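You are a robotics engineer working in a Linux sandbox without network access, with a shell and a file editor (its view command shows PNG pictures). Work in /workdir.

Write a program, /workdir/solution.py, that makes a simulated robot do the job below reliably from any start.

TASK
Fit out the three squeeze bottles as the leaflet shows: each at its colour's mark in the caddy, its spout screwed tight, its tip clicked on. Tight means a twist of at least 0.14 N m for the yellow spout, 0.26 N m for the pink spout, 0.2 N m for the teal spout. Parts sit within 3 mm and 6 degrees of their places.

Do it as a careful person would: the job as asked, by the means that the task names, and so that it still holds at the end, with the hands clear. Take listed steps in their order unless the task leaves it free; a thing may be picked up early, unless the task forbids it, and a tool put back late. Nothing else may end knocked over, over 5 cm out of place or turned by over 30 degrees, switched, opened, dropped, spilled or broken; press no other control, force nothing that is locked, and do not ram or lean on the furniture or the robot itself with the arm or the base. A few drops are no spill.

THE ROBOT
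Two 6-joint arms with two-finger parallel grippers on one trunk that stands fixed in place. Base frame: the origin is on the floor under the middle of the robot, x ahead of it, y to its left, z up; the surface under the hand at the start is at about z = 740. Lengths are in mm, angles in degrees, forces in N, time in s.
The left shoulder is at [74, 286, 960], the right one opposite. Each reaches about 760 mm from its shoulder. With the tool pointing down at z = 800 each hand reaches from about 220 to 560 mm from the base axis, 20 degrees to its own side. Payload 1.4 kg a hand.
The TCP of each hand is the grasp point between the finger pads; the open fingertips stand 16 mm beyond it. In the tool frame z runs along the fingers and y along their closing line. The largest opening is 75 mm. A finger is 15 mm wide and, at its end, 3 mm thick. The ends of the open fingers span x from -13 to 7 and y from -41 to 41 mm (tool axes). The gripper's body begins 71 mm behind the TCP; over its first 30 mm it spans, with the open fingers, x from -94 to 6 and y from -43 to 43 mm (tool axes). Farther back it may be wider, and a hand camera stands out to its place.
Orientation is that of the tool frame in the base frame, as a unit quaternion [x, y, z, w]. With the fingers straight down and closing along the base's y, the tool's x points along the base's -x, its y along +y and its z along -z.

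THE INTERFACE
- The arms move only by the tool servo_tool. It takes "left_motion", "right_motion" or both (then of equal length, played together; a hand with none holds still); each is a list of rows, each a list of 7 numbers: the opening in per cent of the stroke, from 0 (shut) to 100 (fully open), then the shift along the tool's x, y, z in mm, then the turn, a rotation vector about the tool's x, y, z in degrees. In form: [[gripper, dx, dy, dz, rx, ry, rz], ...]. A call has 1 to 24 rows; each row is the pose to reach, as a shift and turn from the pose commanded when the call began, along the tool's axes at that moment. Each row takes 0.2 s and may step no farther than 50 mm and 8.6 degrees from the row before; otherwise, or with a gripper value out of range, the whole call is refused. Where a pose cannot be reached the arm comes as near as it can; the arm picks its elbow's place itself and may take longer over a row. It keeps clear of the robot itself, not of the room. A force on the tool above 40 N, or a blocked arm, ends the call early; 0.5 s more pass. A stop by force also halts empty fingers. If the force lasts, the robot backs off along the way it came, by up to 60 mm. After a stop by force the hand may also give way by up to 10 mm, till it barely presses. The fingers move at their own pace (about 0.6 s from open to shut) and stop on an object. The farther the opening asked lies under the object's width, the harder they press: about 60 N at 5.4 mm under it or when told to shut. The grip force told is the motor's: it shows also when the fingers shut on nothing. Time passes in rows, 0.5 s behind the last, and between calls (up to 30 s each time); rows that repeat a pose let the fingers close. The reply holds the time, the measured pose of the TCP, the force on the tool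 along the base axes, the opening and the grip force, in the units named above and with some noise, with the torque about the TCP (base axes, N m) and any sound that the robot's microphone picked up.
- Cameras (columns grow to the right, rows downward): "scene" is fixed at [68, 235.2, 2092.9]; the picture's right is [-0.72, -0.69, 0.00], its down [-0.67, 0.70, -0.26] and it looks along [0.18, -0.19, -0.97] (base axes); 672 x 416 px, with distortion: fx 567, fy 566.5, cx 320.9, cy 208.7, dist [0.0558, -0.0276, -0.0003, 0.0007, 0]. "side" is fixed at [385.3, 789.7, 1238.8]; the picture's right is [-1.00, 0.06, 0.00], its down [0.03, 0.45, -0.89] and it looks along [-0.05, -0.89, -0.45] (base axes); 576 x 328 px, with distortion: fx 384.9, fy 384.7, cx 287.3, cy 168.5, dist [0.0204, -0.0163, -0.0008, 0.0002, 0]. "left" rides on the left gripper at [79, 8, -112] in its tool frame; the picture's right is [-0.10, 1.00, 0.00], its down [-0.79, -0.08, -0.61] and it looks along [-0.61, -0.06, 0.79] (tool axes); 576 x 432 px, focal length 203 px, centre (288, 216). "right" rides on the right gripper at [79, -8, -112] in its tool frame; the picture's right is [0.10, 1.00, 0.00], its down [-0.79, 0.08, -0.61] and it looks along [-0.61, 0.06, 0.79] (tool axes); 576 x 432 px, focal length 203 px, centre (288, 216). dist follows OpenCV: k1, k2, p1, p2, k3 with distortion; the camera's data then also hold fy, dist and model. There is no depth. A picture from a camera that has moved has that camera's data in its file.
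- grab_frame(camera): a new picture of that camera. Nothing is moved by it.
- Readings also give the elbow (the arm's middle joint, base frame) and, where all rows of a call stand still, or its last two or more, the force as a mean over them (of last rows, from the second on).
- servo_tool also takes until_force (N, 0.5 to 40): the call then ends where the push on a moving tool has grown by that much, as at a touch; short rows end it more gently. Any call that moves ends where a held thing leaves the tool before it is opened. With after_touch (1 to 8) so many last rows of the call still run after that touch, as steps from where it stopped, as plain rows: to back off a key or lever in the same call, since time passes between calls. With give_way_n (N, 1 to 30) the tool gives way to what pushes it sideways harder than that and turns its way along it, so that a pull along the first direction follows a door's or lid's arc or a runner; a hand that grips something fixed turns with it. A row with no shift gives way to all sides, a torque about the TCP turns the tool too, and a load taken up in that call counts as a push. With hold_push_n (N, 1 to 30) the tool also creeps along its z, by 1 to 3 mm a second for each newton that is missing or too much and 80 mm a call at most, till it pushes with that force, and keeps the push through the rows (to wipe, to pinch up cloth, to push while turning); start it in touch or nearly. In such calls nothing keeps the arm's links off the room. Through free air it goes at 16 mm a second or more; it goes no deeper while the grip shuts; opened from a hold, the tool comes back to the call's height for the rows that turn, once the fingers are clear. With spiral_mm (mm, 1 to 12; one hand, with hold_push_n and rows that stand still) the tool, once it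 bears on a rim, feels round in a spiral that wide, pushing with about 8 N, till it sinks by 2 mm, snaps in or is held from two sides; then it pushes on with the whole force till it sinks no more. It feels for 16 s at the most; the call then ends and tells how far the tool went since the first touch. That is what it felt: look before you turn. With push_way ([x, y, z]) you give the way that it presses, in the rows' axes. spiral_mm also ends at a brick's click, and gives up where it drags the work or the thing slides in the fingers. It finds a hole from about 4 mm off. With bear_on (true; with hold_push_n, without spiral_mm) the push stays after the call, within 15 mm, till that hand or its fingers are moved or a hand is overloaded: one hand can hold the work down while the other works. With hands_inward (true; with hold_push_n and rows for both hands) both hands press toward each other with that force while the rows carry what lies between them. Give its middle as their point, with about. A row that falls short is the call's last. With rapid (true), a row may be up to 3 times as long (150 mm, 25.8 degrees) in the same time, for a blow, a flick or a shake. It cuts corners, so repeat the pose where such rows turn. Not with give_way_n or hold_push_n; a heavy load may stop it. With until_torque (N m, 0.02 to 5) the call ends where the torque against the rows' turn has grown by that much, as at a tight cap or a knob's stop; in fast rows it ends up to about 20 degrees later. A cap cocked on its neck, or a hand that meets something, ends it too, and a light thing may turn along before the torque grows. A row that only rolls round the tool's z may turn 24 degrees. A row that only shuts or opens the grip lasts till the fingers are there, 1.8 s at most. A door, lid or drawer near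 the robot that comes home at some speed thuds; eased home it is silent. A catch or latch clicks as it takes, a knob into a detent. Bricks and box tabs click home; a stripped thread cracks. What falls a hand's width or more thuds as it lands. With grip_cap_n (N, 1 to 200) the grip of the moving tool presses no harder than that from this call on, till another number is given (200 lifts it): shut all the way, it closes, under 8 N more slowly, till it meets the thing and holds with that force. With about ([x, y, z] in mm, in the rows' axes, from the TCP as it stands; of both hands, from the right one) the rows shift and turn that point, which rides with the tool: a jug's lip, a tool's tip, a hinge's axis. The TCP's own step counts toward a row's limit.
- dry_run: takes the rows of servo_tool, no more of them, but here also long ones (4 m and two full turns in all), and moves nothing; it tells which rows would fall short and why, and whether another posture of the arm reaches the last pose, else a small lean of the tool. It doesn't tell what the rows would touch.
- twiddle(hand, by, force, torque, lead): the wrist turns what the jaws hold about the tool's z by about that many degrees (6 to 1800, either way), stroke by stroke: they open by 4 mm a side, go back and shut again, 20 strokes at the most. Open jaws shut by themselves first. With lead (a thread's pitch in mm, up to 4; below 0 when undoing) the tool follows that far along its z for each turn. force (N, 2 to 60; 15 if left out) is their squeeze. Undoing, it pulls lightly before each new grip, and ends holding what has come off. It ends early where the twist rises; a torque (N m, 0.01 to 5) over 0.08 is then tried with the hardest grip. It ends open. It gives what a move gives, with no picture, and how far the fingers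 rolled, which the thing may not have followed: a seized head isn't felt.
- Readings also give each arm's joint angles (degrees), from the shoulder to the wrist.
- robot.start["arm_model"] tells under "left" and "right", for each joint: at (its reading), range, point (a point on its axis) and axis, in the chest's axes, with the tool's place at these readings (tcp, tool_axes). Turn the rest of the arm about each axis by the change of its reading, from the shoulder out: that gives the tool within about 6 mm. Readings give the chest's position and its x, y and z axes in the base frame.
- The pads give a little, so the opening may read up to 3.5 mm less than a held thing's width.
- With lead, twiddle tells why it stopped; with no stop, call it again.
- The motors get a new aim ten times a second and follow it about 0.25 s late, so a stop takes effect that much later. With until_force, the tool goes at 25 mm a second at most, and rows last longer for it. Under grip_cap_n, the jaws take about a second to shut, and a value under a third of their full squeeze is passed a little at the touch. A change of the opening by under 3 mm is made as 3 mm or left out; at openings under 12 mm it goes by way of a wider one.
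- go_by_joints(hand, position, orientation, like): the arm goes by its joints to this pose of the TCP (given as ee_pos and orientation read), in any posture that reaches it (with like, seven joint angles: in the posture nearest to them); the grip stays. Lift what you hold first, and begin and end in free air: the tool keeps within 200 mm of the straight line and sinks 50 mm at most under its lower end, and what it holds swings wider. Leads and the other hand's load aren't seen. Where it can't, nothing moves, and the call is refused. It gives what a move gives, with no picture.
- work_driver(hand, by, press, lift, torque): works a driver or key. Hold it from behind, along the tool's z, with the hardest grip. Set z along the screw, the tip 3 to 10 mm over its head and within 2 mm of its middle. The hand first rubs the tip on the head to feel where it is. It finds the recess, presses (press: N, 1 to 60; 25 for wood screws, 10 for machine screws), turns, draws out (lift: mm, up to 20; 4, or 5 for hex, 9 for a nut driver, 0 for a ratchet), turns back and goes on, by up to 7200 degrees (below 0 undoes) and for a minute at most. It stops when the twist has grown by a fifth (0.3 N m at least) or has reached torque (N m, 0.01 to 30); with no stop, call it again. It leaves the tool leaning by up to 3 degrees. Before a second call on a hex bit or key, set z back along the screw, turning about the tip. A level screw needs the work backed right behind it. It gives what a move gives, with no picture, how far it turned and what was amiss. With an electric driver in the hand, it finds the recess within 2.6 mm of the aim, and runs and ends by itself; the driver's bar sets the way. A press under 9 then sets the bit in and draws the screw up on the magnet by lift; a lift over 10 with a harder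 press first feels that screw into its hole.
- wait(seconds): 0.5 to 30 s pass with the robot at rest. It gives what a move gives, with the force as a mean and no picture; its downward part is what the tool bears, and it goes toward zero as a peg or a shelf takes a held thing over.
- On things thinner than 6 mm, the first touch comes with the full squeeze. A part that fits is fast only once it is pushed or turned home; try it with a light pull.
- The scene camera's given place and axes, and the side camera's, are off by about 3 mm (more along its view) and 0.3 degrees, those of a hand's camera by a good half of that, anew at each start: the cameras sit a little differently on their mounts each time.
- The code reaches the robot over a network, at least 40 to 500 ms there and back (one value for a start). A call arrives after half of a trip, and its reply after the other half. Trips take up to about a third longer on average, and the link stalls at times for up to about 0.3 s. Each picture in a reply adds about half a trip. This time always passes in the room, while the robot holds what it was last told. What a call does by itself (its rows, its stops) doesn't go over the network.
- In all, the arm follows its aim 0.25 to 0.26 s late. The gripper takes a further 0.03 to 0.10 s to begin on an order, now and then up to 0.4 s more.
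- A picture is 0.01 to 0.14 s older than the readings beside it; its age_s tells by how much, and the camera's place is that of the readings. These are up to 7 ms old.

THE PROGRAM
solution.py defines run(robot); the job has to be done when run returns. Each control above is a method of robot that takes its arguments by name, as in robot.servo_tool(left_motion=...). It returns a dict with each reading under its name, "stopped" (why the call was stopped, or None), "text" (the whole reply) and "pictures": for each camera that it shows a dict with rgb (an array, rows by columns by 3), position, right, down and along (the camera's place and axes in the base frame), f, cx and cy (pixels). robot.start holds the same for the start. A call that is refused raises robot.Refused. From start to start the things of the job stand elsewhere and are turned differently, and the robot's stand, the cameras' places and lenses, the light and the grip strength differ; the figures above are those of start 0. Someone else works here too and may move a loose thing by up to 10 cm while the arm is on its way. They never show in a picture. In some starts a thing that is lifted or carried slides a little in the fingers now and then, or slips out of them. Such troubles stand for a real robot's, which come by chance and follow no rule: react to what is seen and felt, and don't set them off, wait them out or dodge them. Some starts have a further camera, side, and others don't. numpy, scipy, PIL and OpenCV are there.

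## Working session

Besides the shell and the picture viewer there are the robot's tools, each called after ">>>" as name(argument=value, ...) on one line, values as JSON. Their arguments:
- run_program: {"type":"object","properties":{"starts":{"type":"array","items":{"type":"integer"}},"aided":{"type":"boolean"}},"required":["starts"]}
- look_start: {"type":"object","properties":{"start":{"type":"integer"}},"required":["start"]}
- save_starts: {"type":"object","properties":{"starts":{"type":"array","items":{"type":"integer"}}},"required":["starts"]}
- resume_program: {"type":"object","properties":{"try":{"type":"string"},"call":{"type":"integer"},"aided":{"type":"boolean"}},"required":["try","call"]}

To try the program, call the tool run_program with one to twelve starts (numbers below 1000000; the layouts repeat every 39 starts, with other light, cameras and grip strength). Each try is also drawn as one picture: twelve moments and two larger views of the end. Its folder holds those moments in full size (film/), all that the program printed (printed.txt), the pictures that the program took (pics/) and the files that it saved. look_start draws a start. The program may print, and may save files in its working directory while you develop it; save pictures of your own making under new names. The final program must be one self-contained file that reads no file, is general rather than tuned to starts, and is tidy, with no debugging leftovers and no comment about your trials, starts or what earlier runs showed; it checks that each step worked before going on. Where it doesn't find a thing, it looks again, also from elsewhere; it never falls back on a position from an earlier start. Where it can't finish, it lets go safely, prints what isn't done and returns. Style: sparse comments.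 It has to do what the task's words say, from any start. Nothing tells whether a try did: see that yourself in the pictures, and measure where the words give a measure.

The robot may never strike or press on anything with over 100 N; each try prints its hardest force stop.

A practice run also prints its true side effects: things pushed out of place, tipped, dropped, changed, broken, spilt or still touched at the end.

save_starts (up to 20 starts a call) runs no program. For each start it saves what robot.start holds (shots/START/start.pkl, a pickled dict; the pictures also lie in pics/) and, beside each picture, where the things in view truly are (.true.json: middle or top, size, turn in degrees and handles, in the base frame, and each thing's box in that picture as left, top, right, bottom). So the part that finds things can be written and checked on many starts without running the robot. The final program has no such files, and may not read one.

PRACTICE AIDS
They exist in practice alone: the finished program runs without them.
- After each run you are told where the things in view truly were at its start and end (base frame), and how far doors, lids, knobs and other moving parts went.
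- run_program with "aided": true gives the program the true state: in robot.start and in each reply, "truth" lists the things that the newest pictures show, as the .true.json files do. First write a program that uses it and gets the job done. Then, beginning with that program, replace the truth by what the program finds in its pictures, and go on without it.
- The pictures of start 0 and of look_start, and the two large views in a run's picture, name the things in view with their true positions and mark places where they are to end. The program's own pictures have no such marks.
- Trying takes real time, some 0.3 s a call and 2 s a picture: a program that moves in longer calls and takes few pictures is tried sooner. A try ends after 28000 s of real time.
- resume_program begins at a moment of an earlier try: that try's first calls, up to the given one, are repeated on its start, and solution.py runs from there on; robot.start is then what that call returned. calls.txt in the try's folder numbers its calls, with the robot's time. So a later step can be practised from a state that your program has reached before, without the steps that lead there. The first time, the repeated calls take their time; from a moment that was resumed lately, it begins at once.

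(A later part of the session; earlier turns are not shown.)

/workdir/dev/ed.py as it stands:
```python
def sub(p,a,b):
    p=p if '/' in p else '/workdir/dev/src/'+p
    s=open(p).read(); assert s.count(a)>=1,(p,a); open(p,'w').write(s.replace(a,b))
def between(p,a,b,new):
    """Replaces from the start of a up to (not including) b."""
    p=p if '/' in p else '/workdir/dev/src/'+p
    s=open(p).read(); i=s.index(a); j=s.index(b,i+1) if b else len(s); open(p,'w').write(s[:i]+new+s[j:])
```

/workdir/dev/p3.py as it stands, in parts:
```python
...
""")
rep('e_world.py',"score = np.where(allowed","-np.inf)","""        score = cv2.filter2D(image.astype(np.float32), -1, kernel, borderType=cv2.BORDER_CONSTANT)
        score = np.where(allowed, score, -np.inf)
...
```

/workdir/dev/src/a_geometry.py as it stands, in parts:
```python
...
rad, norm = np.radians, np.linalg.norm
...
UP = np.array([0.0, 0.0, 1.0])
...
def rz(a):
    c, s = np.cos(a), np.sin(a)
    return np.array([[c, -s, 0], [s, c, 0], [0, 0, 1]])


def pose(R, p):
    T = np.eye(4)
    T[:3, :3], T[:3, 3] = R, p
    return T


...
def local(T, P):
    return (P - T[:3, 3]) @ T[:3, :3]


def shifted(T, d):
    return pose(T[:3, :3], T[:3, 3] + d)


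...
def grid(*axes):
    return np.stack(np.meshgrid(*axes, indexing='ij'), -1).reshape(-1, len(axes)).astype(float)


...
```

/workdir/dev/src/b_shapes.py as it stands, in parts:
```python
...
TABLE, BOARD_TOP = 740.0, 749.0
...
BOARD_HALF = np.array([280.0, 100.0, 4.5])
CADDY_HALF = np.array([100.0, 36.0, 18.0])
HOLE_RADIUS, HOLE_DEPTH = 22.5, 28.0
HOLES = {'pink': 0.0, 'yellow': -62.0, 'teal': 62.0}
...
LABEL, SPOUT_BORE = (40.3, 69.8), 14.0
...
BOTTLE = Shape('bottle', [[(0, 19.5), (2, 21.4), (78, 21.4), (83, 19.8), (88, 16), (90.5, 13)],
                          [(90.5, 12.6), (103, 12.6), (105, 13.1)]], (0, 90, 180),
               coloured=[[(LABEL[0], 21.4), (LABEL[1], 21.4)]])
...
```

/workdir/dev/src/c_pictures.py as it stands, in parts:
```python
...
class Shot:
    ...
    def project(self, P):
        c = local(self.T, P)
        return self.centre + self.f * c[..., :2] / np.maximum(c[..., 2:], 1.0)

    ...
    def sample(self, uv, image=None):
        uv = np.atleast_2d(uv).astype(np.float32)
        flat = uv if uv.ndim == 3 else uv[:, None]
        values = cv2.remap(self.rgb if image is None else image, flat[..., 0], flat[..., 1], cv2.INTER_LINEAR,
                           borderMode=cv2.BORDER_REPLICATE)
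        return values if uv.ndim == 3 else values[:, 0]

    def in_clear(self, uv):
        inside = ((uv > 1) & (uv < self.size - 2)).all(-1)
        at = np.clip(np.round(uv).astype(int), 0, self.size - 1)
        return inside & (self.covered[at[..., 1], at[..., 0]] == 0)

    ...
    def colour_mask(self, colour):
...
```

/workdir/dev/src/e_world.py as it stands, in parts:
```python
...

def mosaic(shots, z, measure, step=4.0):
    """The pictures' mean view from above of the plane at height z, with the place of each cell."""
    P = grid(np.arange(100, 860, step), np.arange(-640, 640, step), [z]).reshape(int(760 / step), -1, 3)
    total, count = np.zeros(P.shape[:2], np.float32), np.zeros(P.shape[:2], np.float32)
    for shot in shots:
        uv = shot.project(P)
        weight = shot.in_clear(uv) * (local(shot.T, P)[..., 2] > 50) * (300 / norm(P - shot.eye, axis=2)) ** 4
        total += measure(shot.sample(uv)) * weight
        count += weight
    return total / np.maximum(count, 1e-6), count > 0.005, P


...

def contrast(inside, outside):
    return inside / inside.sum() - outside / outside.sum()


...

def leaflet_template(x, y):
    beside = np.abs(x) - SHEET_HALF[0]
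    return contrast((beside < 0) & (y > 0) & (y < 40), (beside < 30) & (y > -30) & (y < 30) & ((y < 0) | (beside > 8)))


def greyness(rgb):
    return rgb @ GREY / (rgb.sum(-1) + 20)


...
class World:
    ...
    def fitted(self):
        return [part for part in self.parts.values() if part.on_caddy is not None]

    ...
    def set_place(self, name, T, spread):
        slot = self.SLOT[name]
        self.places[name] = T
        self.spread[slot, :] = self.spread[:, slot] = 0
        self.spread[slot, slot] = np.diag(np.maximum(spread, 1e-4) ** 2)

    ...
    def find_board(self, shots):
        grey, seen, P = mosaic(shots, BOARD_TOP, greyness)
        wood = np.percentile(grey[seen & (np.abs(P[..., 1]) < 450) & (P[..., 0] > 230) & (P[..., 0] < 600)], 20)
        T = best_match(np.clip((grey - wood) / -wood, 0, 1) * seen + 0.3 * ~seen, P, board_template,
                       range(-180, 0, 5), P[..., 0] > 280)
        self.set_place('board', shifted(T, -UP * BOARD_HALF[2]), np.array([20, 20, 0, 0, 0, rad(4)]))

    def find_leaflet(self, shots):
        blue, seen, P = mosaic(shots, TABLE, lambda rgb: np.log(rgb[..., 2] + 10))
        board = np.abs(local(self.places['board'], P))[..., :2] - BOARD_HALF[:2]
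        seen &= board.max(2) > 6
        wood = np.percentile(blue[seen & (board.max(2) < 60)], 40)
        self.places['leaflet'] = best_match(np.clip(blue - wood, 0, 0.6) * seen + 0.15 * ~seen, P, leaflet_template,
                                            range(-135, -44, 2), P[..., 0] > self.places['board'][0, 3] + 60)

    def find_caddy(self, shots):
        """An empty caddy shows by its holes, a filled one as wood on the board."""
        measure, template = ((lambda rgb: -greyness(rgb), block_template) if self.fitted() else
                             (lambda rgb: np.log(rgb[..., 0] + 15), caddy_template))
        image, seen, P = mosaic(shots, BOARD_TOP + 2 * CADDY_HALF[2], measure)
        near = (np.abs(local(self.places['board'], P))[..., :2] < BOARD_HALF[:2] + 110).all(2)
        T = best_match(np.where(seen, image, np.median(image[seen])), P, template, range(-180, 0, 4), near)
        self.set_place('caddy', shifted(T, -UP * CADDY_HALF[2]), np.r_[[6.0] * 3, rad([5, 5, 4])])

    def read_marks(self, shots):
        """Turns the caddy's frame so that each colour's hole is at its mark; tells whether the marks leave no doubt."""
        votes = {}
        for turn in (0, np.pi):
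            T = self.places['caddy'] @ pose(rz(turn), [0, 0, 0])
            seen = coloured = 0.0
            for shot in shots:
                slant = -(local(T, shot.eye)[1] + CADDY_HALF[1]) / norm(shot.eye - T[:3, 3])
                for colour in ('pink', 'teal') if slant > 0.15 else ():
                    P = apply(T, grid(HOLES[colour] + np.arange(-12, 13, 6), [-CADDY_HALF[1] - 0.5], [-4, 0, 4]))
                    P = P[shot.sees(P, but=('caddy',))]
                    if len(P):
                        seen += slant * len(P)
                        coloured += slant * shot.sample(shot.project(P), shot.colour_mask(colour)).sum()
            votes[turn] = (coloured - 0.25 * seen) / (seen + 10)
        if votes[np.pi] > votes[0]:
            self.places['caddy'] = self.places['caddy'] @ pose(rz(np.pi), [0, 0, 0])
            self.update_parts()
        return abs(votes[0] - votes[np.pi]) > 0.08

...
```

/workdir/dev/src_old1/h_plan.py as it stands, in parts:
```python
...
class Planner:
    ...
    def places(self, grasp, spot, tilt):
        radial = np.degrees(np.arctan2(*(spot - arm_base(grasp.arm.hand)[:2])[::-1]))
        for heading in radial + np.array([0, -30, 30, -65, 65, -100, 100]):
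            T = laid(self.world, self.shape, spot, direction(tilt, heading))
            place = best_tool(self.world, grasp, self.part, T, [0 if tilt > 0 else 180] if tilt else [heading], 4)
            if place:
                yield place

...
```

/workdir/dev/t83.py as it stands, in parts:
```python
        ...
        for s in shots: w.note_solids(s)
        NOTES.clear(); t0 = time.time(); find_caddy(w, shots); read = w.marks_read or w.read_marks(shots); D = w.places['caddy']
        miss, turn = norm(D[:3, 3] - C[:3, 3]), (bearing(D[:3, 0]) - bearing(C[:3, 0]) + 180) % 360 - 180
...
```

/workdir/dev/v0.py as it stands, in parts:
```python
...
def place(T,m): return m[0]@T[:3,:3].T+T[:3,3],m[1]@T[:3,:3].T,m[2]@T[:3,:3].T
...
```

```bash
cd /workdir/dev; cat src/g_survey.py; cat src/f_parts.py; cat src/i_station.py; nproc
```

```text
# ---------------------------------------------------------------- looking round

# The left hand's lookouts as x, y, z, heading and lean; the right hand's are their mirror images.
LOOKOUTS = [(270, 110, 975, -10, -5), (290, 340, 985, 15, 0), (400, 340, 965, 5, 15), (400, 230, 955, -50, 10),
            (385, 110, 960, -5, 20)]
FURTHER_LOOKOUTS = [(320, 200, 950, -90, 0), (330, 380, 950, 70, 0), (440, 160, 960, 30, 20), (250, 260, 940, 0, -10),
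                    (400, 30, 975, -45, 30)]


def look_round(world, lookouts):
    shots = []
    for arm in sorted(world.arms.values(), key=lambda arm: abs(arm.tool()[1, 3])):
        side = SIDE[arm.hand]
        if arm.engaged:
            continue
        world.other(arm).park()
        for x, y, z, heading, lean in lookouts:
            a = arm.solve(pose(attitude(heading * side, lean), [x, y * side, z]))
            if leeway(a) > 1 and world.gap(arm, a) > 20 and arm.travel(a):
                shots.append(world.snap(arm))
    return shots


def find_furniture(world, shots):
    world.find_board(shots)
    for shot in shots + shots:
        world.locate(shot)
    world.find_leaflet(shots)


def fit_caddy(world, shots):
    """Moves the caddy onto the edges near it; gives the share of its outline that they show."""
    for shot in shots + shots:
        world.locate(shot, reach=8)
    found, seen = np.sum([shot.found['caddy'] for shot in shots], 0)
    note('  caddy check', found, seen)
    return found / (seen + 1)


def find_caddy(world, shots):
    """Finds the caddy anew, unless the pictures show it about where it was."""
    share, kept = -1.0, None
    if world.places['caddy'] is not None:
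        before = world.remember()
        world.loosen('caddy', 5, 4)
        share, kept = fit_caddy(world, shots), world.remember()
        if share > 0.35:
            return
        world.restore(before)
    world.find_caddy(shots)
    if fit_caddy(world, shots) < share + 0.1:
        return world.restore(kept)
    world.station, world.marks_read = None, False
    world.level_caddy()


def confirmed(shots, part, T):
    """How much of a part at T shows its colour; 0.5 where the pictures hardly show that place."""
    _, probed, coloured = np.sum([showing(shot, part, T) for shot in shots], 0)
    return (coloured + 3) / (probed + 6)


def check_parts(world, shots):
    """Forgets the parts that are not where they were, and notes those that have come into their places."""
    for part in world.parts.values():
        if part.T is not None and part.on_caddy is None:
            part.T, _ = fit_part(part, part.T, shots, world.resting(part, part.T, 3, world.rest_tilt(part, part.T)),
                                 (3, 2, 1.5))
        if part.T is not None: note('  check', part, confirmed(shots, part, part.T))
        baseless = part.on_caddy is not None and not supported(world, part)
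        if part.T is not None and (baseless or confirmed(shots, part, part.T) < 0.35):
            part.forget()
        if part.T is None and supported(world, part):
            T = max(seat_of(world, part), home_of(world, part), key=lambda T: confirmed(shots, part, T))
            note('  check seat', part, confirmed(shots, part, T))
            if confirmed(shots, part, T) > 0.65:
                world.fix(part, T)
        for shot in shots:
            world.note_solids(shot)


def survey(world):
    """Looks round till everything is found."""
    shots = [world.snap(arm) for arm in world.arms.values()]
    for lookouts, least in (LOOKOUTS, 0.48), (FURTHER_LOOKOUTS, 0.36):
        shots += look_round(world, lookouts)
        if world.places['board'] is None:
            find_furniture(world, shots)
        find_caddy(world, shots)
        for shot in shots:
            world.locate(shot, reach=4)
        world.marks_read = world.marks_read or world.read_marks(shots)
        check_parts(world, shots)
        find_parts(world, shots, least)
        missing = [str(part) for part in world.parts.values() if part.T is None]
        missing += [] if world.marks_read else ['the marks on the caddy']
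        note('SURVEY', missing, compare(world, REC[0]) if REC[0] and REC[0].truth else '')
        if not missing:
            return
    print('Not found:', ', '.join(missing))


# ---------------------------------------------------------------- finding the parts

AXES = [direction(tilt, heading) for tilt in (0, 25, 45, 60, 75, 90, 105, 118, 135, 155, 180)
        for heading in np.linspace(0, 360, max(int(20 * np.sin(rad(tilt))), 1), endpoint=False)]
FACE_AREA = {BOTTLE: (250, 2200), SPOUT: (380, 1500), TIP: (70, 450)}


class Blob:
    """A patch of one colour in a picture."""

    def __init__(self, shot, pixels):
        self.shot, self.pixels, self.uv = shot, pixels, pixels.mean(0)
        self.ray = shot.ray(self.uv)
        self.whole = shot.in_clear(pixels[:, None] + 2 * circle(4)[:, :2]).mean() > 0.985

    def area(self, point):
        """Square millimetres that it covers across the line of sight, if it lies at that point."""
        return len(self.pixels) * local(self.shot.T, point)[2] ** 3 / norm(point - self.shot.eye) / self.shot.f ** 2

    def miss(self, point):
        return norm(cross(point - self.shot.eye, self.ray))


def blobs_of(world, shot, colour):
    mask = shot.colour_mask(colour).copy()
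    for part in world.parts.values():
        if part.colour == colour and part.T is not None and local(shot.T, part.middle)[2] > 40:
            mask &= 1 - cv2.dilate(paint(shot, part.shape, part.T, 0, shot.size), np.ones((5, 5)))
    C = world.places['caddy']
    mark = apply(C, grid(HOLES[colour] + np.array([-19, 19]), [-CADDY_HALF[1]], [-11, 11]))
    if local(C, shot.eye)[1] < -CADDY_HALF[1] and (local(shot.T, mark)[:, 2] > 20).all():
        window = cv2.fillConvexPoly(np.zeros_like(mask), cv2.convexHull(shot.project(mark).round().astype(np.int32)), 1)
        mask &= 1 - cv2.dilate(window, np.ones((3, 3)))
    count, labels, stats, _ = cv2.connectedComponentsWithStats(cv2.morphologyEx(mask, cv2.MORPH_CLOSE, np.ones((3, 3))))
    found = []
    for i in range(1, count):
        x, y, w, h, area = stats[i]
        if 10 <= area < 20000:
            found.append(Blob(shot, np.argwhere(labels[y:y + h, x:x + w] == i)[:, ::-1] + [x, y]))
    return [blob for blob in found if blob.ray[2] < -0.25]


def crossing(eyes, rays):
    across = [np.eye(3) - np.outer(ray, ray) for ray in rays]
    return np.linalg.solve(sum(across) + 1e-9 * np.eye(3), sum(A @ eye for A, eye in zip(across, eyes)))


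def sightings(world, blobs):
    """Points where the rays of blobs from several pictures meet, each with those blobs."""
    groups = {}
    for a, b in itertools.combinations(blobs, 2):
        if a.shot is b.shot or angle(a.ray, b.ray) < 8:
            continue
        point = crossing([a.shot.eye, b.shot.eye], [a.ray, b.ray])
        slack = 3 + 0.28 * np.sqrt(a.area(point).clip(0))
        on_table = TABLE - 5 < point[2] < 930 and 170 < point[0] < 800 and abs(point[1]) < 620
        if not on_table or a.miss(point) > slack / 2:
            continue
        group = tuple(c for c in blobs if c.miss(point) < slack and c.area(point) > 25)
        if len({c.shot for c in group}) > 1:
            groups[group] = crossing([c.shot.eye for c in group], [c.ray for c in group])
    found, used = [], set()
    for group in sorted(groups, key=lambda g: (-len(g), sum(c.miss(groups[g]) for c in g))):
        on_leaflet = box_distance(groups[group][None], world.places['leaflet'] @ SHEET, SHEET_HALF + [5, 5, 9])[0] < 5
        if len(set(group) - used) > 1 and not on_leaflet:
            found.append((groups[group], group))
        used |= set(group)
    return found


def likeness(shape, T, views):
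    """How well a part at T matches its blobs, each shifted onto it, and the shift in space that would need."""
    overlaps, aims = [], []
    middle = apply(T, shape.coloured[0].mean(0))
    for blob, corner, window in views:
        shift = np.zeros(2)
        for final in (False, True):
            mask = paint(blob.shot, shape, T, corner - shift, np.array(window.shape[::-1]))
            m = cv2.moments(mask, True)
            if not final and m['m00']:
                shift = blob.uv - corner - np.array([m['m10'], m['m01']]) / m['m00']
        overlaps.append((mask & window).sum() / (mask | window).sum())
        aims.append(blob.shot.ray(blob.shot.project(middle) + shift))
    return np.mean(overlaps), crossing([view[0].shot.eye for view in views], aims) - middle


def recognise(world, part, point, blobs):
    """The part's best pose at a sighting, with a score from 0 to 1."""
    shape = part.shape
    ranked = sorted(blobs, key=lambda b: (not b.whole, -len(b.pixels) * b.area(point)))
    if not FACE_AREA[shape][0] < ranked[0].area(point) < FACE_AREA[shape][1]:
        return 0.0, None
    chosen = [ranked[0]]
    while len(chosen) < 5:
        others = [b for b in ranked if all(b.shot is not c.shot for c in chosen)
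                  and b.area(point) > FACE_AREA[shape][0] / 2]
        novelty = [min(angle(b.ray, c.ray) for c in chosen) * len(b.pixels) ** 0.5 * (1 if b.whole else 0.15)
                   for b in others]
        if not others or len(chosen) > 1 and max(novelty) < 60:
            break
        chosen.append(others[np.argmax(novelty)])
    if len(chosen) < 2:
        return 0.0, None
    views = []
    for blob in chosen:
        half = int(np.abs(blob.pixels - blob.uv).max() * 1.5) + 6
        corner, window = blob.uv.round().astype(int) - half, np.zeros((2 * half, 2 * half), np.uint8)
        window[tuple((blob.pixels - corner).T[::-1])] = 1
        views.append((blob, corner, window))
    guesses = []
    for axis in AXES:
        T = pose(frame(axis), point - axis * shape.coloured[0][:, 2].mean())
        match, shift = likeness(shape, T, views)
        guesses.append((match, shifted(T, shift)))
    guesses.sort(key=lambda g: -g[0])
    shots, tried, best = list(dict.fromkeys(b.shot for b in chosen + ranked))[:7], [], (0.0, None)
    for match, T in guesses:
        if len(tried) == 4 or match < max(0.4, guesses[0][0] - 0.15):
            break
        if any(angle(T[:3, 2], axis) < 50 for axis in tried):
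            continue
        tried.append(T[:3, 2])
        T, _ = fit_part(part, T, shots, lambda T: np.zeros(1), (3, 2))
        afloat = abs(world.ground(apply(T, shape.cloud), but=('leaflet',)).min())
        T, share = fit_part(part, T, shots, world.resting(part, T, tilt=world.rest_tilt(part, T)), (2, 2, 1.5))
        score = (likeness(shape, T, views)[0] + share) / 2 - 0.02 * max(afloat - 3, 0)
        score -= 0.06 * (shape is not TIP and T[2, 2] < -0.9)
        note('   cand', part, likeness(shape, T, views)[0], share, afloat, angle(T[:3, 2], UP))
        best = max(best, (score, T), key=lambda b: b[0])
    return best


def find_parts(world, shots, least):
    """Looks in the pictures for the parts whose places are unknown."""
    for colour in HOLES:
        missing = [part for part in world.parts.values() if part.colour == colour and part.T is None]
        if not missing:
            continue
        seen = sightings(world, [blob for shot in shots for blob in blobs_of(world, shot, colour)])[:8]
        options = [(*recognise(world, part, *sighting), part, sighting[0], len(sighting[1]))
                   for part in missing for sighting in seen]
        taken = []
        for score, T, part, point, _ in sorted(options, key=lambda o: -o[0] - 0.02 * min(o[4], 5)):
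            if score > least and part.T is None and all(norm(point - other) > 15 for other in taken):
                part.T = T
                part.score = score  # dev
                taken.append(point)


# ---------------------------------------------------------------- planning the work at the caddy

TURNING_GRIP, TURNING_OPENING = (10, 0, 9), 46.0
HOLDS, HOLD_OPENING, HOLD_APPROACH = [(-62, (58, 0, 10)), (-70, (68, 0, 10))], 56.0, 45.0
CADDY_OPENING, CADDY_PAD, CADDY_LIFT = 38.0, np.array([-2.0, 0, 10]), 32.0
Stroke = collections.namedtuple('Stroke', 'cost grasp start span')
Pairing = collections.namedtuple('Pairing', 'cost grasp heading stroke')


def plumb(part):
    return pose(np.eye(3), part.T[:3, 3])


def best_stroke(world, arm, spout, beside=None, slack=0.0):
    """The headings through which a hand can best turn a spout clockwise, or None."""
    best = None
    for lean in (0, 8, 16, 26, 36):
        if best and lean / 20 + 60 / 110 > best.cost:
            break
        grasp = Grasp(arm, SPOUT, lean, TURNING_GRIP)
        radial = bearing(spout.T[:3, 3] - arm_base(arm.hand))
        headings = radial + np.arange(110, -111, -10)
        tools = [grasp.tool(plumb(spout), heading) for heading in headings]
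        rooms = [room_at(world, arm, (T, backed(T, HANDLING[SPOUT].approach)), (spout, world.under(spout)),
                         TURNING_OPENING - 2 * slack, 3.0 - slack, beside) + slack for T in tools]
        for first, last in itertools.combinations(range(len(tools)), 2):
            room, span = min(rooms[first:last + 1]), headings[first] - headings[last]
            if room > ROOM and 20 - 4 * slack <= span <= 110:
                cost = lean / 20 + 60 / span + 12 / min(room, 30) + abs(first + last - len(tools)) / 200
                if not best or cost < best.cost:
                    best = Stroke(cost, grasp, headings[first], span)
    return best


def best_pairing(world, colour, slack=0.0):
    """How one hand can best hold a bottle while the other turns its spout, or None; slack comes off all margins."""
    bottle, options = world.parts[colour, BOTTLE], []
    for arm in world.arms.values():
        holds = []
        for (lean, grip), heading in itertools.product(HOLDS, range(0, 360, 5)):
            grasp = Grasp(arm, BOTTLE, lean, grip)
            T = grasp.tool(plumb(bottle), heading)
            tools = T, backed(T, HOLD_APPROACH)
            room = room_at(world, arm, tools, (bottle,), HOLD_OPENING - 2 * slack, 4.0 - slack) + slack
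            if room > ROOM - 1:
                holds.append((8 / min(room, 16) + 5 / leeway(arm.solve(T)), grasp, heading, arm.solve(T)))
        tried = []
        for cost, grasp, heading, a in sorted(holds, key=lambda hold: hold[0]):
            if len(tried) < 4 and all(abs(heading - other) > 10 for other in tried):
                tried.append(heading)
                stroke = best_stroke(world, world.other(arm), world.parts[colour, SPOUT],
                                     arm.body(a, 2 * BOTTLE.radius), slack)
                if stroke:
                    options.append(Pairing(cost + stroke.cost, grasp, heading, stroke))
    return min(options, key=lambda pairing: pairing.cost, default=None)


def imagined(world, C, shape):
    """The scene with the caddy at C, with all parts up to this kind in their places, and nothing loose."""
    scene = copy.copy(world)
    scene.places = dict(world.places, caddy=C)
    scene.parts = {key: Part(*key) for key in world.parts}
    for part in scene.parts.values():
        if list(HANDLING).index(part.shape) <= list(HANDLING).index(shape):
            part.T = home_of(scene, part)
    return scene


def steadiness(world, C):
    """How far the caddy's outer holes would lie inside the board's edges."""
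    holes = local(world.places['board'], apply(C, np.outer(list(HOLES.values()), [1, 0, 0])))
    return (BOARD_HALF - np.abs(holes))[:, :2].min()


class Station:
    """A place for the caddy at which both hands can work on every bottle."""

    def __init__(self, world, C):
        self.C, self.reached, self.cost = C, C is world.places['caddy'], 0.0
        self.scenes = {shape: imagined(world, C, shape) for shape in HANDLING}
        self.swept = apply(C, Caddy.cloud)
        for colour in HOLES:
            pairing = best_pairing(self.scenes[SPOUT], colour)
            if not pairing:
                self.cost = np.inf
                break
            self.cost += pairing.cost / len(HOLES)
            T = pairing.grasp.tool(plumb(self.scenes[SPOUT].parts[colour, BOTTLE]), pairing.heading)
            P = np.vstack([apply(backed(T, mm), hand_points(pairing.grasp.arm.hand, HOLD_OPENING))
                           for mm in (0, HOLD_APPROACH)])
            self.swept = np.vstack([self.swept, P[P[:, 2] < C[2, 3] + 20]])

    def reserved(self):
        standing = [apply(part.T, part.shape.cloud[::3])
                    for part in self.scenes[SPOUT].parts.values() if part.T is not None]
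        return np.vstack([self.swept * [1, 1, 0] + UP * BOARD_TOP] + standing)

    def planner(self, part):
        """A planner for the time when it is this part's turn."""
        scene = self.scenes[part.shape]
        return Planner(scene, scene.parts[part.colour, part.shape])

    def covers(self, part):
        return box_distance(apply(part.T, part.shape.cloud), self.C, CADDY_HALF + UP * 20).min() < 6

    def in_the_way(self, part):
        """Tells whether a loose part lies where the holding hand will be, or could hardly be taken in its turn."""
        if part.shape is TIP and part.shape.distance(local(part.T, self.swept)).min() < 8:
            return True
        ways = set()
        for move in self.planner(part).picks(part.T, 7.0):
            ways.add((move.grasp.arm, move.grasp.lean))
            if len(ways) == 3:
                return False
        return True


def caddy_grasps():
    """Tool poses in the caddy's axes: one finger in the middle hole, the other outside it or in the next one."""
    top = CADDY_HALF[2] - 6
    wall, web = (CADDY_HALF[1] + HOLE_RADIUS) / 2 - 1.5, HOLES['teal'] / 2
    for side, flip, lean in itertools.product((1, -1), (0, 180), (0, 12, 24, 36, 46)):
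        for point, heading in (([0, side * wall, top], flip), ([side * web, 0, top], flip + 90)):
            yield lean, pose(attitude(heading, lean), point) @ pose(np.eye(3), -CADDY_PAD)


def best_carry(world, C, but=()):
    """The cost, arm, grasp and end pose of the best way to carry the caddy to C, either way round; or None."""
    options = []
    for arm, (lean, G) in itertools.product(world.arms.values(), caddy_grasps()):
        start = world.places['caddy']
        for end in (C, C @ pose(rz(np.pi), [0, 0, 0])):
            tools = start @ G, end @ G
            ways = [(T, backed(T, 35), lifted(T, CADDY_LIFT + 8)) for T in tools]
            room = min(room_at(world, arm, way, ('caddy', *but), CADDY_OPENING, 4.0) for way in ways)
            if room > ROOM + 2:
                turn = norm(rotvec(end[:3, :3] @ start[:3, :3].T))
                cost = lean / 24 + 12 / room + turn / 2 + sum(10 / leeway(arm.solve(T)) for T in tools)
                options.append((cost, arm, G, end))
    return min(options, key=lambda o: o[0], default=None)


def choose_station(world):
    """The caddy's place as it is if that will do, else one where its row runs toward the gap between the arms."""
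    now, candidates, carries = world.places['caddy'], [], len(world.carried_to)
    if world.fitted() or angle(now[:3, 2], UP) < 2 and steadiness(world, now) > max(12 - 3 * carries, 4):
        station = Station(world, now)
        if world.fitted() or station.cost < 6 + carries:
            return station
    clouds = [apply(part.T, part.shape.cloud[::3]) for part in world.loose()]
    for side, x, y, slant in itertools.product((1, -1), range(290, 500, 10), range(-20, 131, 15), (15, 22, 30, 70)):
        C = pose(rz(rad(side * slant)), [x, side * y, BOARD_TOP + CADDY_HALF[2]])
        footing = steadiness(world, C)
        if footing > 14 and box_distance(apply(C, Caddy.cloud), world.places['leaflet'] @ SHEET, SHEET_HALF).min() > 20:
            crowd = sum(np.interp(box_distance(P, C, CADDY_HALF).min(), [10, 25, 60], [1, 0.5, 0]) for P in clouds)
            handy = ((x - 370) / 70) ** 2 + ((y - 45) / 60) ** 2 + min(((slant - 22) / 15) ** 2, 2)
            handy += sum(norm(C - other) < 1 for other in world.carried_to)
            candidates.append((crowd + handy + 25 / min(footing, 30) + norm(C[:2, 3] - now[:2, 3]) / 200, C))
    tried, found = [], []
    for cost, C in sorted(candidates, key=lambda c: c[0]):
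        if len(found) == 3 or len(tried) == 20:
            break
        if all(norm(C[:2, 3] - other[:2, 3]) + 2 * angle(C[:3, 0], other[:3, 0]) > 28 for other in tried):
            tried.append(C)
            station = Station(world, C)
            covered = [part for part in world.loose() if station.covers(part)]
            movable = all(any(Planner(world, part).picks(part.T, CLEARANCES[-1])) and part.moves < 4
                          for part in covered)
            carry = station.cost < np.inf and movable and best_carry(world, C, covered)
            note('station', C[:2, 3], bearing(C[:3, 0]), cost, station.cost, carry and carry[0])
            if carry:
                found.append((cost + 1.5 * station.cost + carry[0] / 2, station))
    if not found:
        raise Trouble('no place for the caddy lets both hands work')
    return min(found, key=lambda f: f[0])[1]
2
```

```bash
cd /workdir/dev; cat src/b_shapes.py | sed -n 1,164p; cat ed.py; sed -n 1,60p replay.py
```

```text
# ---------------------------------------------------------------- shapes of the things

TABLE, BOARD_TOP = 740.0, 749.0
SAFE_STRIP = 165.0  # how far before the board's middle things are safely on the table
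BOARD_HALF = np.array([280.0, 100.0, 4.5])
CADDY_HALF = np.array([100.0, 36.0, 18.0])
HOLE_RADIUS, HOLE_DEPTH = 22.5, 28.0
HOLES = {'pink': 0.0, 'yellow': -62.0, 'teal': 62.0}
TWIST = {'pink': 0.26, 'yellow': 0.14, 'teal': 0.2}
SHEET, SHEET_HALF = pose(rx(rad(61.1)), [0, 63, 132.5]), np.array([210.0, 151.0, 2.0])
STAND, STAND_HALF = pose(np.eye(3), [-138, 0, 770]), np.array([316.0, 441.0, 96.0])
TRUNK, TRUNK_HALF = pose(np.eye(3), [0, 0, 1100]), np.array([70.0, 200.0, 250.0])
SHOULDERS, SHOULDERS_HALF = pose(np.eye(3), [20, 0, 940]), np.array([100.0, 360.0, 90.0])
LABEL, SPOUT_BORE = (40.3, 69.8), 14.0


class Shape:
    """A solid of revolution, as convex sections of (height, radius), with the tilts at which it can rest."""

    def __init__(self, name, sections, rests, coloured=None):
        self.name, self.rests = name, rests
        self.sections = [np.array(s, float) for s in sections]
        self.length = self.sections[-1][-1, 0]
        self.radius = self.sections[0][:, 1].max()
        self.span = np.hypot(self.length / 2, self.radius)
        self.rings = [self.surface(s, 40) for s in self.sections]
        self.coloured = [self.surface(s, 16) for s in coloured or sections]
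        heights = [np.linspace(s[0, 0], s[-1, 0], int(np.ptp(s[:, 0]) / 9) + 2) for s in self.sections]
        self.cloud = np.vstack([self.surface(zip(h, np.interp(h, *s.T)), 16) for h, s in zip(heights, self.sections)])

    @staticmethod
    def surface(profile, n):
        return np.vstack([circle(n) * r + UP * h for h, r in profile])

    def radius_at(self, h):
        return max(np.interp(h, *s.T, left=0, right=0) for s in self.sections)

    def distance(self, P):
        r, h = np.hypot(P[:, 0], P[:, 1]), P[:, 2]
        pairs = [(r - np.interp(h, *s.T), np.maximum(s[0, 0] - h, h - s[-1, 0])) for s in self.sections]
        return np.min([np.hypot(np.maximum(a, 0), np.maximum(b, 0)) + np.minimum(np.maximum(a, b), 0)
                       for a, b in pairs], 0)


BOTTLE = Shape('bottle', [[(0, 19.5), (2, 21.4), (78, 21.4), (83, 19.8), (88, 16), (90.5, 13)],
                          [(90.5, 12.6), (103, 12.6), (105, 13.1)]], (0, 90, 180),
               coloured=[[(LABEL[0], 21.4), (LABEL[1], 21.4)]])
SPOUT = Shape('spout', [[(0, 15.8), (15, 15.9), (15.9, 15.3)], [(15.9, 6.7), (30, 5.8)],
                        [(30, 2.8), (37, 2.8), (42, 1.5)]], (0, 90, 118))
TIP = Shape('tip', [[(0, 6.2), (17, 6.2), (18.9, 4.5)]], (0, 90, 180))


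class Caddy:
    """The caddy's shape about its middle."""

    name = 'caddy'
    cloud = box_points(-CADDY_HALF, CADDY_HALF, 16)

    @staticmethod
    def distance(P):
        radial = np.hypot(np.minimum(np.abs(P[:, 0]), np.abs(np.abs(P[:, 0]) - HOLES['teal'])), P[:, 1])
        hollow = np.minimum(HOLE_RADIUS - radial, P[:, 2] - CADDY_HALF[2] + HOLE_DEPTH)
        return np.maximum(box_distance(P, np.eye(4), CADDY_HALF), hollow)


# The fingers, as rows of (z, rear edge x, thickness); their front edge is straight.
FINGER = np.array([(15.5, -3, 2.5), (12, -6, 3.5), (5, -13, 4.3), (-10, -27, 7.3), (-25, -42, 12.6),
                   (-40, -63, 19), (-46, -78, 21.4), (-51, -92, 24), (-62, -92, 24)])
FINGER_FRONT = 6.5
PAD = ((-7.5, 0, 0), (7.5, 3, 16))
FINGERTIP_ALLOWANCE = 3.5
HAND_BOXES = [((-94, -45, -88), (7, 45, -62)), ((-75, -31, -200), (-13, 31, -88))]


def finger_points(heights, step):
    """Points on the finger of the tool's +y side, with the jaws shut."""
    rows = []
    for z in heights:
        rear, thick = (np.interp(-z, -FINGER[:, 0], FINGER[:, i]) for i in (1, 2))
        rows.append(grid(np.linspace(rear, FINGER_FRONT, int((FINGER_FRONT - rear) / step) + 2), [0, thick], [z]))
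    return np.vstack(rows)


def both_fingers(P, opening):
    P = P + [0, opening / 2, 0]
    return [P, P * [1, -1, 1]]


FINGER_CLOUD = np.vstack([box_points(*PAD, 6), finger_points([5, 0], 7),
                          finger_points([-7, -15, -24, -33, -42, -51, -62], 14)])
FINGER_PIECES = [finger_points(z, 200) for z in ([15.5, 12, 5, -10], [-10, -25, -40], [-40, -51, -62])]
HAND_CLOUD = {hand: np.vstack([box_points(*b, 22) for b in HAND_BOXES]
                              + [box_points((72, 8 * s - 13, -136), (98, 8 * s + 13, -109), 14),
                                 box_points((-13, 8 * s - 12, -140), (72, 8 * s + 12, -118), 25)])
              for hand, s in SIDE.items()}


def hand_points(hand, opening):
    return np.concatenate(both_fingers(FINGER_CLOUD, opening) + [HAND_CLOUD[hand]])


def hand_boxes(opening):
    """The low and the high corners of boxes that cover the hand's body, its camera and the finger of the +y side."""
    boxes = HAND_BOXES + [((-13, -21, -140), (98, 21, -109))]
    boxes += [((rear, opening / 2, z), (FINGER_FRONT, opening / 2 + thick, top))
              for top, (z, rear, thick) in zip(FINGER[:-1, 0], FINGER[1:])]
    return np.transpose(boxes, (1, 0, 2))


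def hand_distance(P, opening):
    """Distance from the hand, for points in its tool's axes."""
    low, high = hand_boxes(opening).transpose(0, 2, 1)[..., None]
    Q = np.array([P[:, 0], np.abs(P[:, 1]), P[:, 2]])[:, None]
    q = np.maximum(low - Q, Q - high)
    return (np.sqrt((np.maximum(q, 0) ** 2).sum(0)) + np.minimum(q.max(0), 0)).min(0)


def hand_pieces(opening):
    """Convex pieces that make up a hand."""
    fingers = [side for piece in FINGER_PIECES for side in both_fingers(piece, opening)]
    return fingers + [box_points(*b, 20) for b in HAND_BOXES]


BALL_RADII = np.array([48.0] * 6 + [42.0] * 4 + [40.0, 42.0])


def arm_balls(hand, a):
    """Centres and radii of balls that cover the arm's links."""
    (_, shoulder, elbow, wrist, knuckle, _), axes, _ = chain(hand, a)
    steps = np.arange(5)[:, None]
    return np.concatenate([shoulder + (elbow - shoulder) * steps / 4, elbow + (wrist - elbow) * (steps + 1) / 5,
                           [knuckle, knuckle + 60 * axes[4]]]), BALL_RADII


class Part:
    def __init__(self, colour, shape):
        self.colour, self.shape = colour, shape
        self.moves, self.failed = 0, []
        self.forget()

    def forget(self):
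        self.T = self.on_caddy = None
        self.ends_known, self.evidence = self.shape is not TIP, 0.0
        self.turn, self.snapped, self.done = 0.0, False, False

    def __str__(self):
        return f'{self.colour} {self.shape.name}'.strip()

    def point(self, h):
        return self.T[:3, 3] + h * self.T[:3, 2]

    @property
    def middle(self):
        return self.point(self.shape.length / 2)

    @property
    def axis(self):
        return self.T[:3, 2]

    @property
    def tilt(self):
        return angle(self.axis, UP)
def sub(p,a,b):
    p=p if '/' in p else '/workdir/dev/src/'+p
    s=open(p).read(); assert s.count(a)>=1,(p,a); open(p,'w').write(s.replace(a,b))
def between(p,a,b,new):
    """Replaces from the start of a up to (not including) b."""
    p=p if '/' in p else '/workdir/dev/src/'+p
    s=open(p).read(); i=s.index(a); j=s.index(b,i+1) if b else len(s); open(p,'w').write(s[:i]+new+s[j:])
import build,pickle,sys,time;exec(build.source());exec(open('/workdir/dev/debug.py').read())
class Done(BaseException): pass
class Replay:
    class Refused(Exception): pass
    def __init__(s,run):
        s.L=pickle.load(open(f'/workdir/runs/{run}/log.pkl','rb'));s.i=0;s.truth={};s.start=s.next('start')
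    def next(s,name):
        if s.i>=len(s.L): raise Done
        n,k,r=s.L[s.i];s.i+=1
        if n!=name: print('diverged at',s.i,n,name);raise Done
        if isinstance(r,str): raise s.Refused(r)
        r=dict(r)
        for t in r.get('truth',[]): s.truth[t['name']]=t
        if 'pictures' in r: r['pictures']={c:dict(p,rgb=cv2.imdecode(p['rgb'],1)) for c,p in r['pictures'].items()}
        return r
    def __getattr__(s,name): return lambda **k:s.next(name)
def rd(r,h): return pose(Rotation.from_quat(r[h+'_orientation']).as_matrix(),r[h+'_ee_pos'])
def row(x): return pose(rot(rad(x[4:7])),x[1:4])
```

```bash
cd /workdir/dev; cat > p90.py <<'EOF'
from ed import *
between('e_world.py', 'def mosaic(', 'def contrast(', '''def mosaic(shots, z, measure, colour=None, step=4.0):
    """The pictures' mean view from above of the plane at height z, or of a colour in it, with each cell's place."""
    P = grid(np.arange(100, 860, step), np.arange(-640, 640, step), [z]).reshape(int(760 / step), -1, 3)
    total, count = np.zeros(P.shape[:2], np.float32), np.zeros(P.shape[:2], np.float32)
    for shot in shots:
        uv = shot.project(P)
        weight = shot.in_clear(uv) * (local(shot.T, P)[..., 2] > 50) * (300 / norm(P - shot.eye, axis=2)) ** 4
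        total += measure(shot.sample(uv, shot.colour_mask(colour) if colour else None)) * weight
        count += weight
    return total / np.maximum(count, 1e-6), count > 0.005, P


def best_match(layers, P, yaws, allowed=True):
    """Slides templates, functions of their own x and y, over their mosaics; gives the pose that matches best."""
    step = P[1, 0, 0] - P[0, 0, 0]
    span = np.arange(-85, 86) * step
    cells = grid(span, span, [0])
    best = -np.inf, None
    for yaw in yaws:
        x, y = (cells @ rz(rad(yaw)))[:, :2].T.reshape(2, len(span), -1)
        score = sum(cv2.filter2D(np.float32(image), -1, np.float32(template(x, y)), borderType=cv2.BORDER_CONSTANT)
                    for image, template in layers)
        score = np.where(allowed, score, -np.inf)
        at = np.unravel_index(score.argmax(), score.shape)
        if score[at] > best[0]:
            best = score[at], pose(rz(rad(yaw)), P[at])
    return best[1]


''')
sub('e_world.py', '''def leaflet_template(x, y):''', '''def bottle_template(colour, x, y):
    beyond = np.hypot(x - HOLES[colour], y) - BOTTLE.radius
    return contrast(beyond < 0, (beyond > 4) & (beyond < 20)) / 2


def leaflet_template(x, y):''')
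sub('e_world.py', '''        T = best_match(np.clip((grey - wood) / -wood, 0, 1) * seen + 0.3 * ~seen, P, board_template,
                       range(-180, 0, 5), P[..., 0] > 280)
''', '''        image = np.clip((grey - wood) / -wood, 0, 1) * seen + 0.3 * ~seen
        T = best_match([(image, board_template)], P, range(-180, 0, 5), P[..., 0] > 280)
''')
sub('e_world.py', '''        self.places['leaflet'] = best_match(np.clip(blue - wood, 0, 0.6) * seen + 0.15 * ~seen, P, leaflet_template,
                                            range(-135, -44, 2), P[..., 0] > self.places['board'][0, 3] + 60)
''', '''        image = np.clip(blue - wood, 0, 0.6) * seen + 0.15 * ~seen
        self.places['leaflet'] = best_match([(image, leaflet_template)], P, range(-135, -44, 2),
                                            P[..., 0] > self.places['board'][0, 3] + 60)
''')
between('e_world.py', '    def find_caddy(', '    def read_marks(', '''    def find_caddy(self, shots):
        """An empty caddy shows by its holes, a filled one as wood on the board under its bottles' labels."""
        top, filled = BOARD_TOP + 2 * CADDY_HALF[2], [part.colour for part in self.fitted() if part.shape is BOTTLE]
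        measure, template = ((lambda rgb: -greyness(rgb), block_template) if filled else
                             (lambda rgb: np.log(rgb[..., 0] + 15), caddy_template))
        image, seen, P = mosaic(shots, top, measure)
        layers = [(np.where(seen, image, np.median(image[seen])), template)]
        for colour in filled:
            label = mosaic(shots, top - HOLE_DEPTH + np.mean(LABEL), np.float32, colour)[0]
            layers.append((label, functools.partial(bottle_template, colour)))
        near = (np.abs(local(self.places['board'], P))[..., :2] < BOARD_HALF[:2] + 110).all(2)
        T = best_match(layers, P, range(-180, 180 if filled else 0, 4), near)
        self.set_place('caddy', shifted(T, -UP * CADDY_HALF[2]), np.r_[[6.0] * 3, rad([5, 5, 4])])

''')
EOF
python p90.py; sed -n 1,20p src/a_geometry.py; grep -n "best_match\|mosaic(" src/*.py debug.py
```

```text
"""Fits out three squeeze bottles: bottles into the caddy, spouts screwed on, tips clicked on."""
import collections
import contextlib
import copy
import functools
import itertools

import cv2
import numpy as np
from scipy.spatial.transform import Rotation

rad, norm = np.radians, np.linalg.norm

# ---------------------------------------------------------------- geometry

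UP = np.array([0.0, 0.0, 1.0])
DOWN = np.diag([-1.0, 1.0, -1.0])


def unit(v):
src/e_world.py:5:def mosaic(shots, z, measure, colour=None, step=4.0):
src/e_world.py:17:def best_match(layers, P, yaws, allowed=True):
src/e_world.py:279:        grey, seen, P = mosaic(shots, BOARD_TOP, greyness)
src/e_world.py:282:        T = best_match([(image, board_template)], P, range(-180, 0, 5), P[..., 0] > 280)
src/e_world.py:286:        blue, seen, P = mosaic(shots, TABLE, lambda rgb: np.log(rgb[..., 2] + 10))
src/e_world.py:291:        self.places['leaflet'] = best_match([(image, leaflet_template)], P, range(-135, -44, 2),
src/e_world.py:299:        image, seen, P = mosaic(shots, top, measure)
src/e_world.py:302:            label = mosaic(shots, top - HOLE_DEPTH + np.mean(LABEL), np.float32, colour)[0]
src/e_world.py:305:        T = best_match(layers, P, range(-180, 180 if filled else 0, 4), near)
```

```bash
cd /workdir/dev; (OMP_NUM_THREADS=1 timeout 560 python t83.py 0 4 > /tmp/a.txt 2>&1 &  OMP_NUM_THREADS=1 timeout 560 python t83.py 1 4 > /tmp/b.txt 2>&1; wait); cat /tmp/a.txt /tmp/b.txt
```

```text
OK  s/028_start0 224 3 3 miss 0.2 turn -0.2 True [['27', '673'], ['505', '629']] 4s
OK  s/028_start0 364 3 5 miss 2.2 turn -0.3 True [['33', '738'], ['486', '666']] 4s
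OK  /029_start58 204 3 3 miss 0.2 turn -0.0 True [['26', '632'], ['598', '746']] 5s
OK  032_start108 258 3 4 miss 0.3 turn -0.2 True [['25', '684'], ['579', '754']] 5s
OK  032_start112 219 3 3 miss 0.7 turn -0.2 True [['61', '725'], ['587', '762']] 5s
BAD 033_start129 357 3 5 miss 4.5 turn -2.8 True [['35', '755'], ['308', '773']] 5s
OK  35_start1010 209 1 1 miss 0.1 turn 0.1 True [['109', '1189'], ['1048', '1288']] 3s
OK  35_start1010 902 3 8 miss 0.1 turn -0.0 True [['25', '618'], ['511', '663']] 5s
BAD s/028_start6 640 3 6 miss 69.3 turn 9.3 False [['27', '635'], ['48', '686']] 4s
BAD s/028_start6 695 3 6 miss 71.6 turn -11.4 False [['16', '705'], ['44', '694']] 4s
OK  /029_start55 235 3 5 miss 0.2 turn -0.0 True [['23', '713'], ['638', '781']] 5s
OK  /029_start55 492 3 5 miss 0.2 turn -0.1 True [['29', '645'], ['579', '715']] 4s
OK  /029_start66 862 3 8 miss 0.5 turn 0.0 True [['50', '1441'], ['1119', '1324']] 6s
OK  032_start113 687 3 7 miss 0.5 turn 0.0 True [['54', '674'], ['507', '693']] 5s
OK  033_start119 408 2 2 miss 0.3 turn 0.0 True [['328', '1111'], ['824', '1067']] 3s
OK  033_start119 482 3 3 miss 0.5 turn 0.0 True [['27', '742'], ['561', '743']] 5s
```

```bash
cd /workdir/dev; sed -e 's/^        NOTES.clear(); t0 = time.time(); find_caddy(w, shots)/        m_ = w.remember(); w.find_caddy(shots); E = w.places["caddy"]; print("   match", (E[:3, 3] - C[:3, 3]).round(1), round((bearing(E[:3, 0]) - bearing(C[:3, 0]) + 180) % 360 - 180, 1), C[:3, 3].round(0), round(angle(C[:3, 2], UP), 1)); w.restore(m_)\n&/' t83.py > t84.py; (OMP_NUM_THREADS=1 timeout 560 python t84.py 0 2 > /tmp/a.txt 2>&1 &  OMP_NUM_THREADS=1 timeout 560 python t84.py 1 2 > /tmp/b.txt 2>&1; wait); cat /tmp/a.txt /tmp/b.txt
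```

```text
   match [-8.3 -3.4 -0. ] 0.1 [376. -41. 767.] 0.0
OK  s/028_start0 224 3 3 miss 0.2 turn -0.2 True [['27', '673'], ['505', '629']] 5s
   match [-5.7 -4.9 -0. ] -2.6 [386. -39. 767.] 0.0
OK  s/028_start0 364 3 5 miss 2.2 turn -0.3 True [['33', '738'], ['486', '666']] 5s
   match [-3.2  0.6 -0. ] 11.4 [391.  87. 767.] 0.0
OK  /029_start56 616 3 8 miss 0.3 turn 0.1 True [['27', '1120'], ['1016', '1207']] 7s
   match [-3.2  0.6 -0. ] 15.3 [391.  87. 767.] 0.0
OK  /029_start56 669 3 8 miss 0.4 turn -0.1 True [['159', '1468'], ['1044', '1243']] 7s
   match [-9.4  1.1  0. ] 6.5 [397.  11. 767.] 0.0
OK  /029_start58 204 3 3 miss 0.2 turn -0.0 True [['26', '632'], ['598', '746']] 4s
   match [-4.9 -1.8 -0. ] -1.6 [ 369. -102.  767.] 0.0
OK  /029_start67 123 1 1 miss 0.2 turn 0.1 True [['41', '1217'], ['1039', '1305']] 3s
   match [-9.9 -3.3  0. ] 2.0 [446. -13. 767.] 0.0
OK  032_start108 258 3 4 miss 0.3 turn -0.2 True [['25', '684'], ['579', '754']] 5s
   match [ 1.4  6.3 -0. ] -17.7 [379. -74. 767.] 0.0
BAD 032_start110 328 3 5 miss 61.7 turn 180.0 False [['275', '690']] 1s
   match [-10.1  -5.2   0. ] -5.0 [486. -11. 767.] 0.0
OK  032_start112 219 3 3 miss 0.7 turn -0.2 True [['61', '725'], ['587', '762']] 5s
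   match [-9.2  1.9  0. ] -3.9 [429. -14. 767.] 0.0
OK  032_start114 706 3 7 miss 0.4 turn -0.1 True [['44', '644'], ['554', '724']] 5s
   match [-9.1 -6.7  0. ] -3.8 [457.   7. 767.] 0.0
BAD 033_start129 357 3 5 miss 4.5 turn -2.8 True [['35', '755'], ['308', '773']] 5s
   match [-4.2 -5.5 -0. ] 21.2 [384.  57. 767.] 0.0
BAD 033_start132 659 3 8 miss 66.3 turn -16.2 False [['65', '640'], ['71', '673']] 5s
   match [-4.7 -2.2  0. ] -3.9 [357. -70. 767.] 0.0
OK  033_start145 294 3 4 miss 0.8 turn -0.1 True [['8', '544'], ['455', '555']] 5s
   match [-4.2 -2.4  0. ] -3.8 [356. -70. 767.] 0.0
OK  033_start145 339 3 4 miss 1.2 turn -0.0 True [['13', '745'], ['443', '564']] 3s
   match [-9.1  1.8 -0. ] 7.9 [397.  42. 767.] 0.0
OK  35_start1010 209 1 1 miss 0.1 turn 0.1 True [['109', '1189'], ['1048', '1288']] 2s
   match [-9.  -0.5 -0. ] 7.0 [397.  41. 767.] 0.0
OK  35_start1010 902 3 8 miss 0.1 turn -0.0 True [['25', '618'], ['511', '663']] 3s
   match [-2.5  8.6  0. ] -17.8 [367. -45. 767.] 0.0
BAD /028_start11 768 3 6 miss 60.4 turn -180.0 False [['295', '759']] 1s
   match [-1.6  1.9 -0. ] -19.0 [382. -78. 767.] 0.0
BAD s/028_start6 640 3 6 miss 69.3 turn 9.3 False [['27', '635'], ['48', '686']] 5s
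   match [-5.8 -2.  -0. ] -7.0 [382. -78. 767.] 0.0
BAD s/028_start6 695 3 6 miss 71.6 turn -11.4 False [['16', '705'], ['44', '694']] 4s
   match [-8.8  3.3  0. ] 6.5 [437.  49. 767.] 0.0
OK  s/028_start9 249 3 4 miss 0.2 turn -0.0 True [['44', '711'], ['557', '702']] 3s
   match [-7.4 -6.  -0. ] -1.7 [439. -18. 767.] 0.0
OK  /029_start55 235 3 5 miss 0.2 turn -0.0 True [['23', '713'], ['638', '781']] 4s
   match [-7.5 -5.6 -0. ] -5.9 [439. -18. 767.] 0.0
OK  /029_start55 492 3 5 miss 0.2 turn -0.1 True [['29', '645'], ['579', '715']] 4s
   match [-9.9  3.3 -0. ] 7.0 [410.  41. 767.] 0.0
OK  /029_start62 507 3 5 miss 0.0 turn 0.1 True [['19', '629'], ['541', '689']] 5s
   match [-10.1   3.3  -0. ] 7.0 [410.  41. 767.] 0.0
OK  /029_start62 595 3 5 miss 0.0 turn 0.1 True [['67', '703'], ['542', '685']] 5s
   match [-7.5  2.7 -0. ] 3.9 [371.  25. 767.] 0.0
OK  /029_start66 862 3 8 miss 0.5 turn 0.0 True [['50', '1441'], ['1119', '1324']] 7s
   match [-9.   0.3  0. ] -173.5 [413.  28. 767.] 0.0
OK  /029_start68 173 1 1 miss 0.1 turn 0.0 True [['427', '1442'], ['1068', '1445']] 3s
   match [-6.8  3.1  0. ] 1.2 [419.  25. 767.] 0.0
OK  /029_start68 573 3 5 miss 0.6 turn -0.1 True [['43', '721'], ['538', '736']] 5s
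   match [-9.3  0.8 -0. ] 3.9 [397.  43. 767.] 0.0
OK  032_start113 687 3 7 miss 0.5 turn 0.0 True [['54', '674'], ['507', '693']] 5s
   match [-5.9  0.9 -0. ] 4.2 [366.  67. 767.] 0.0
OK  /032_start85 558 3 5 miss 0.5 turn 0.0 True [['9', '619'], ['458', '569']] 5s
   match [-11.1   5.5   0. ] 2.8 [451.  38. 767.] 0.0
OK  033_start119 408 2 2 miss 0.3 turn 0.0 True [['328', '1111'], ['824', '1067']] 4s
   match [-10.7   4.7   0. ] 3.2 [451.  39. 767.] 0.0
OK  033_start119 482 3 3 miss 0.5 turn 0.0 True [['27', '742'], ['561', '743']] 4s
```

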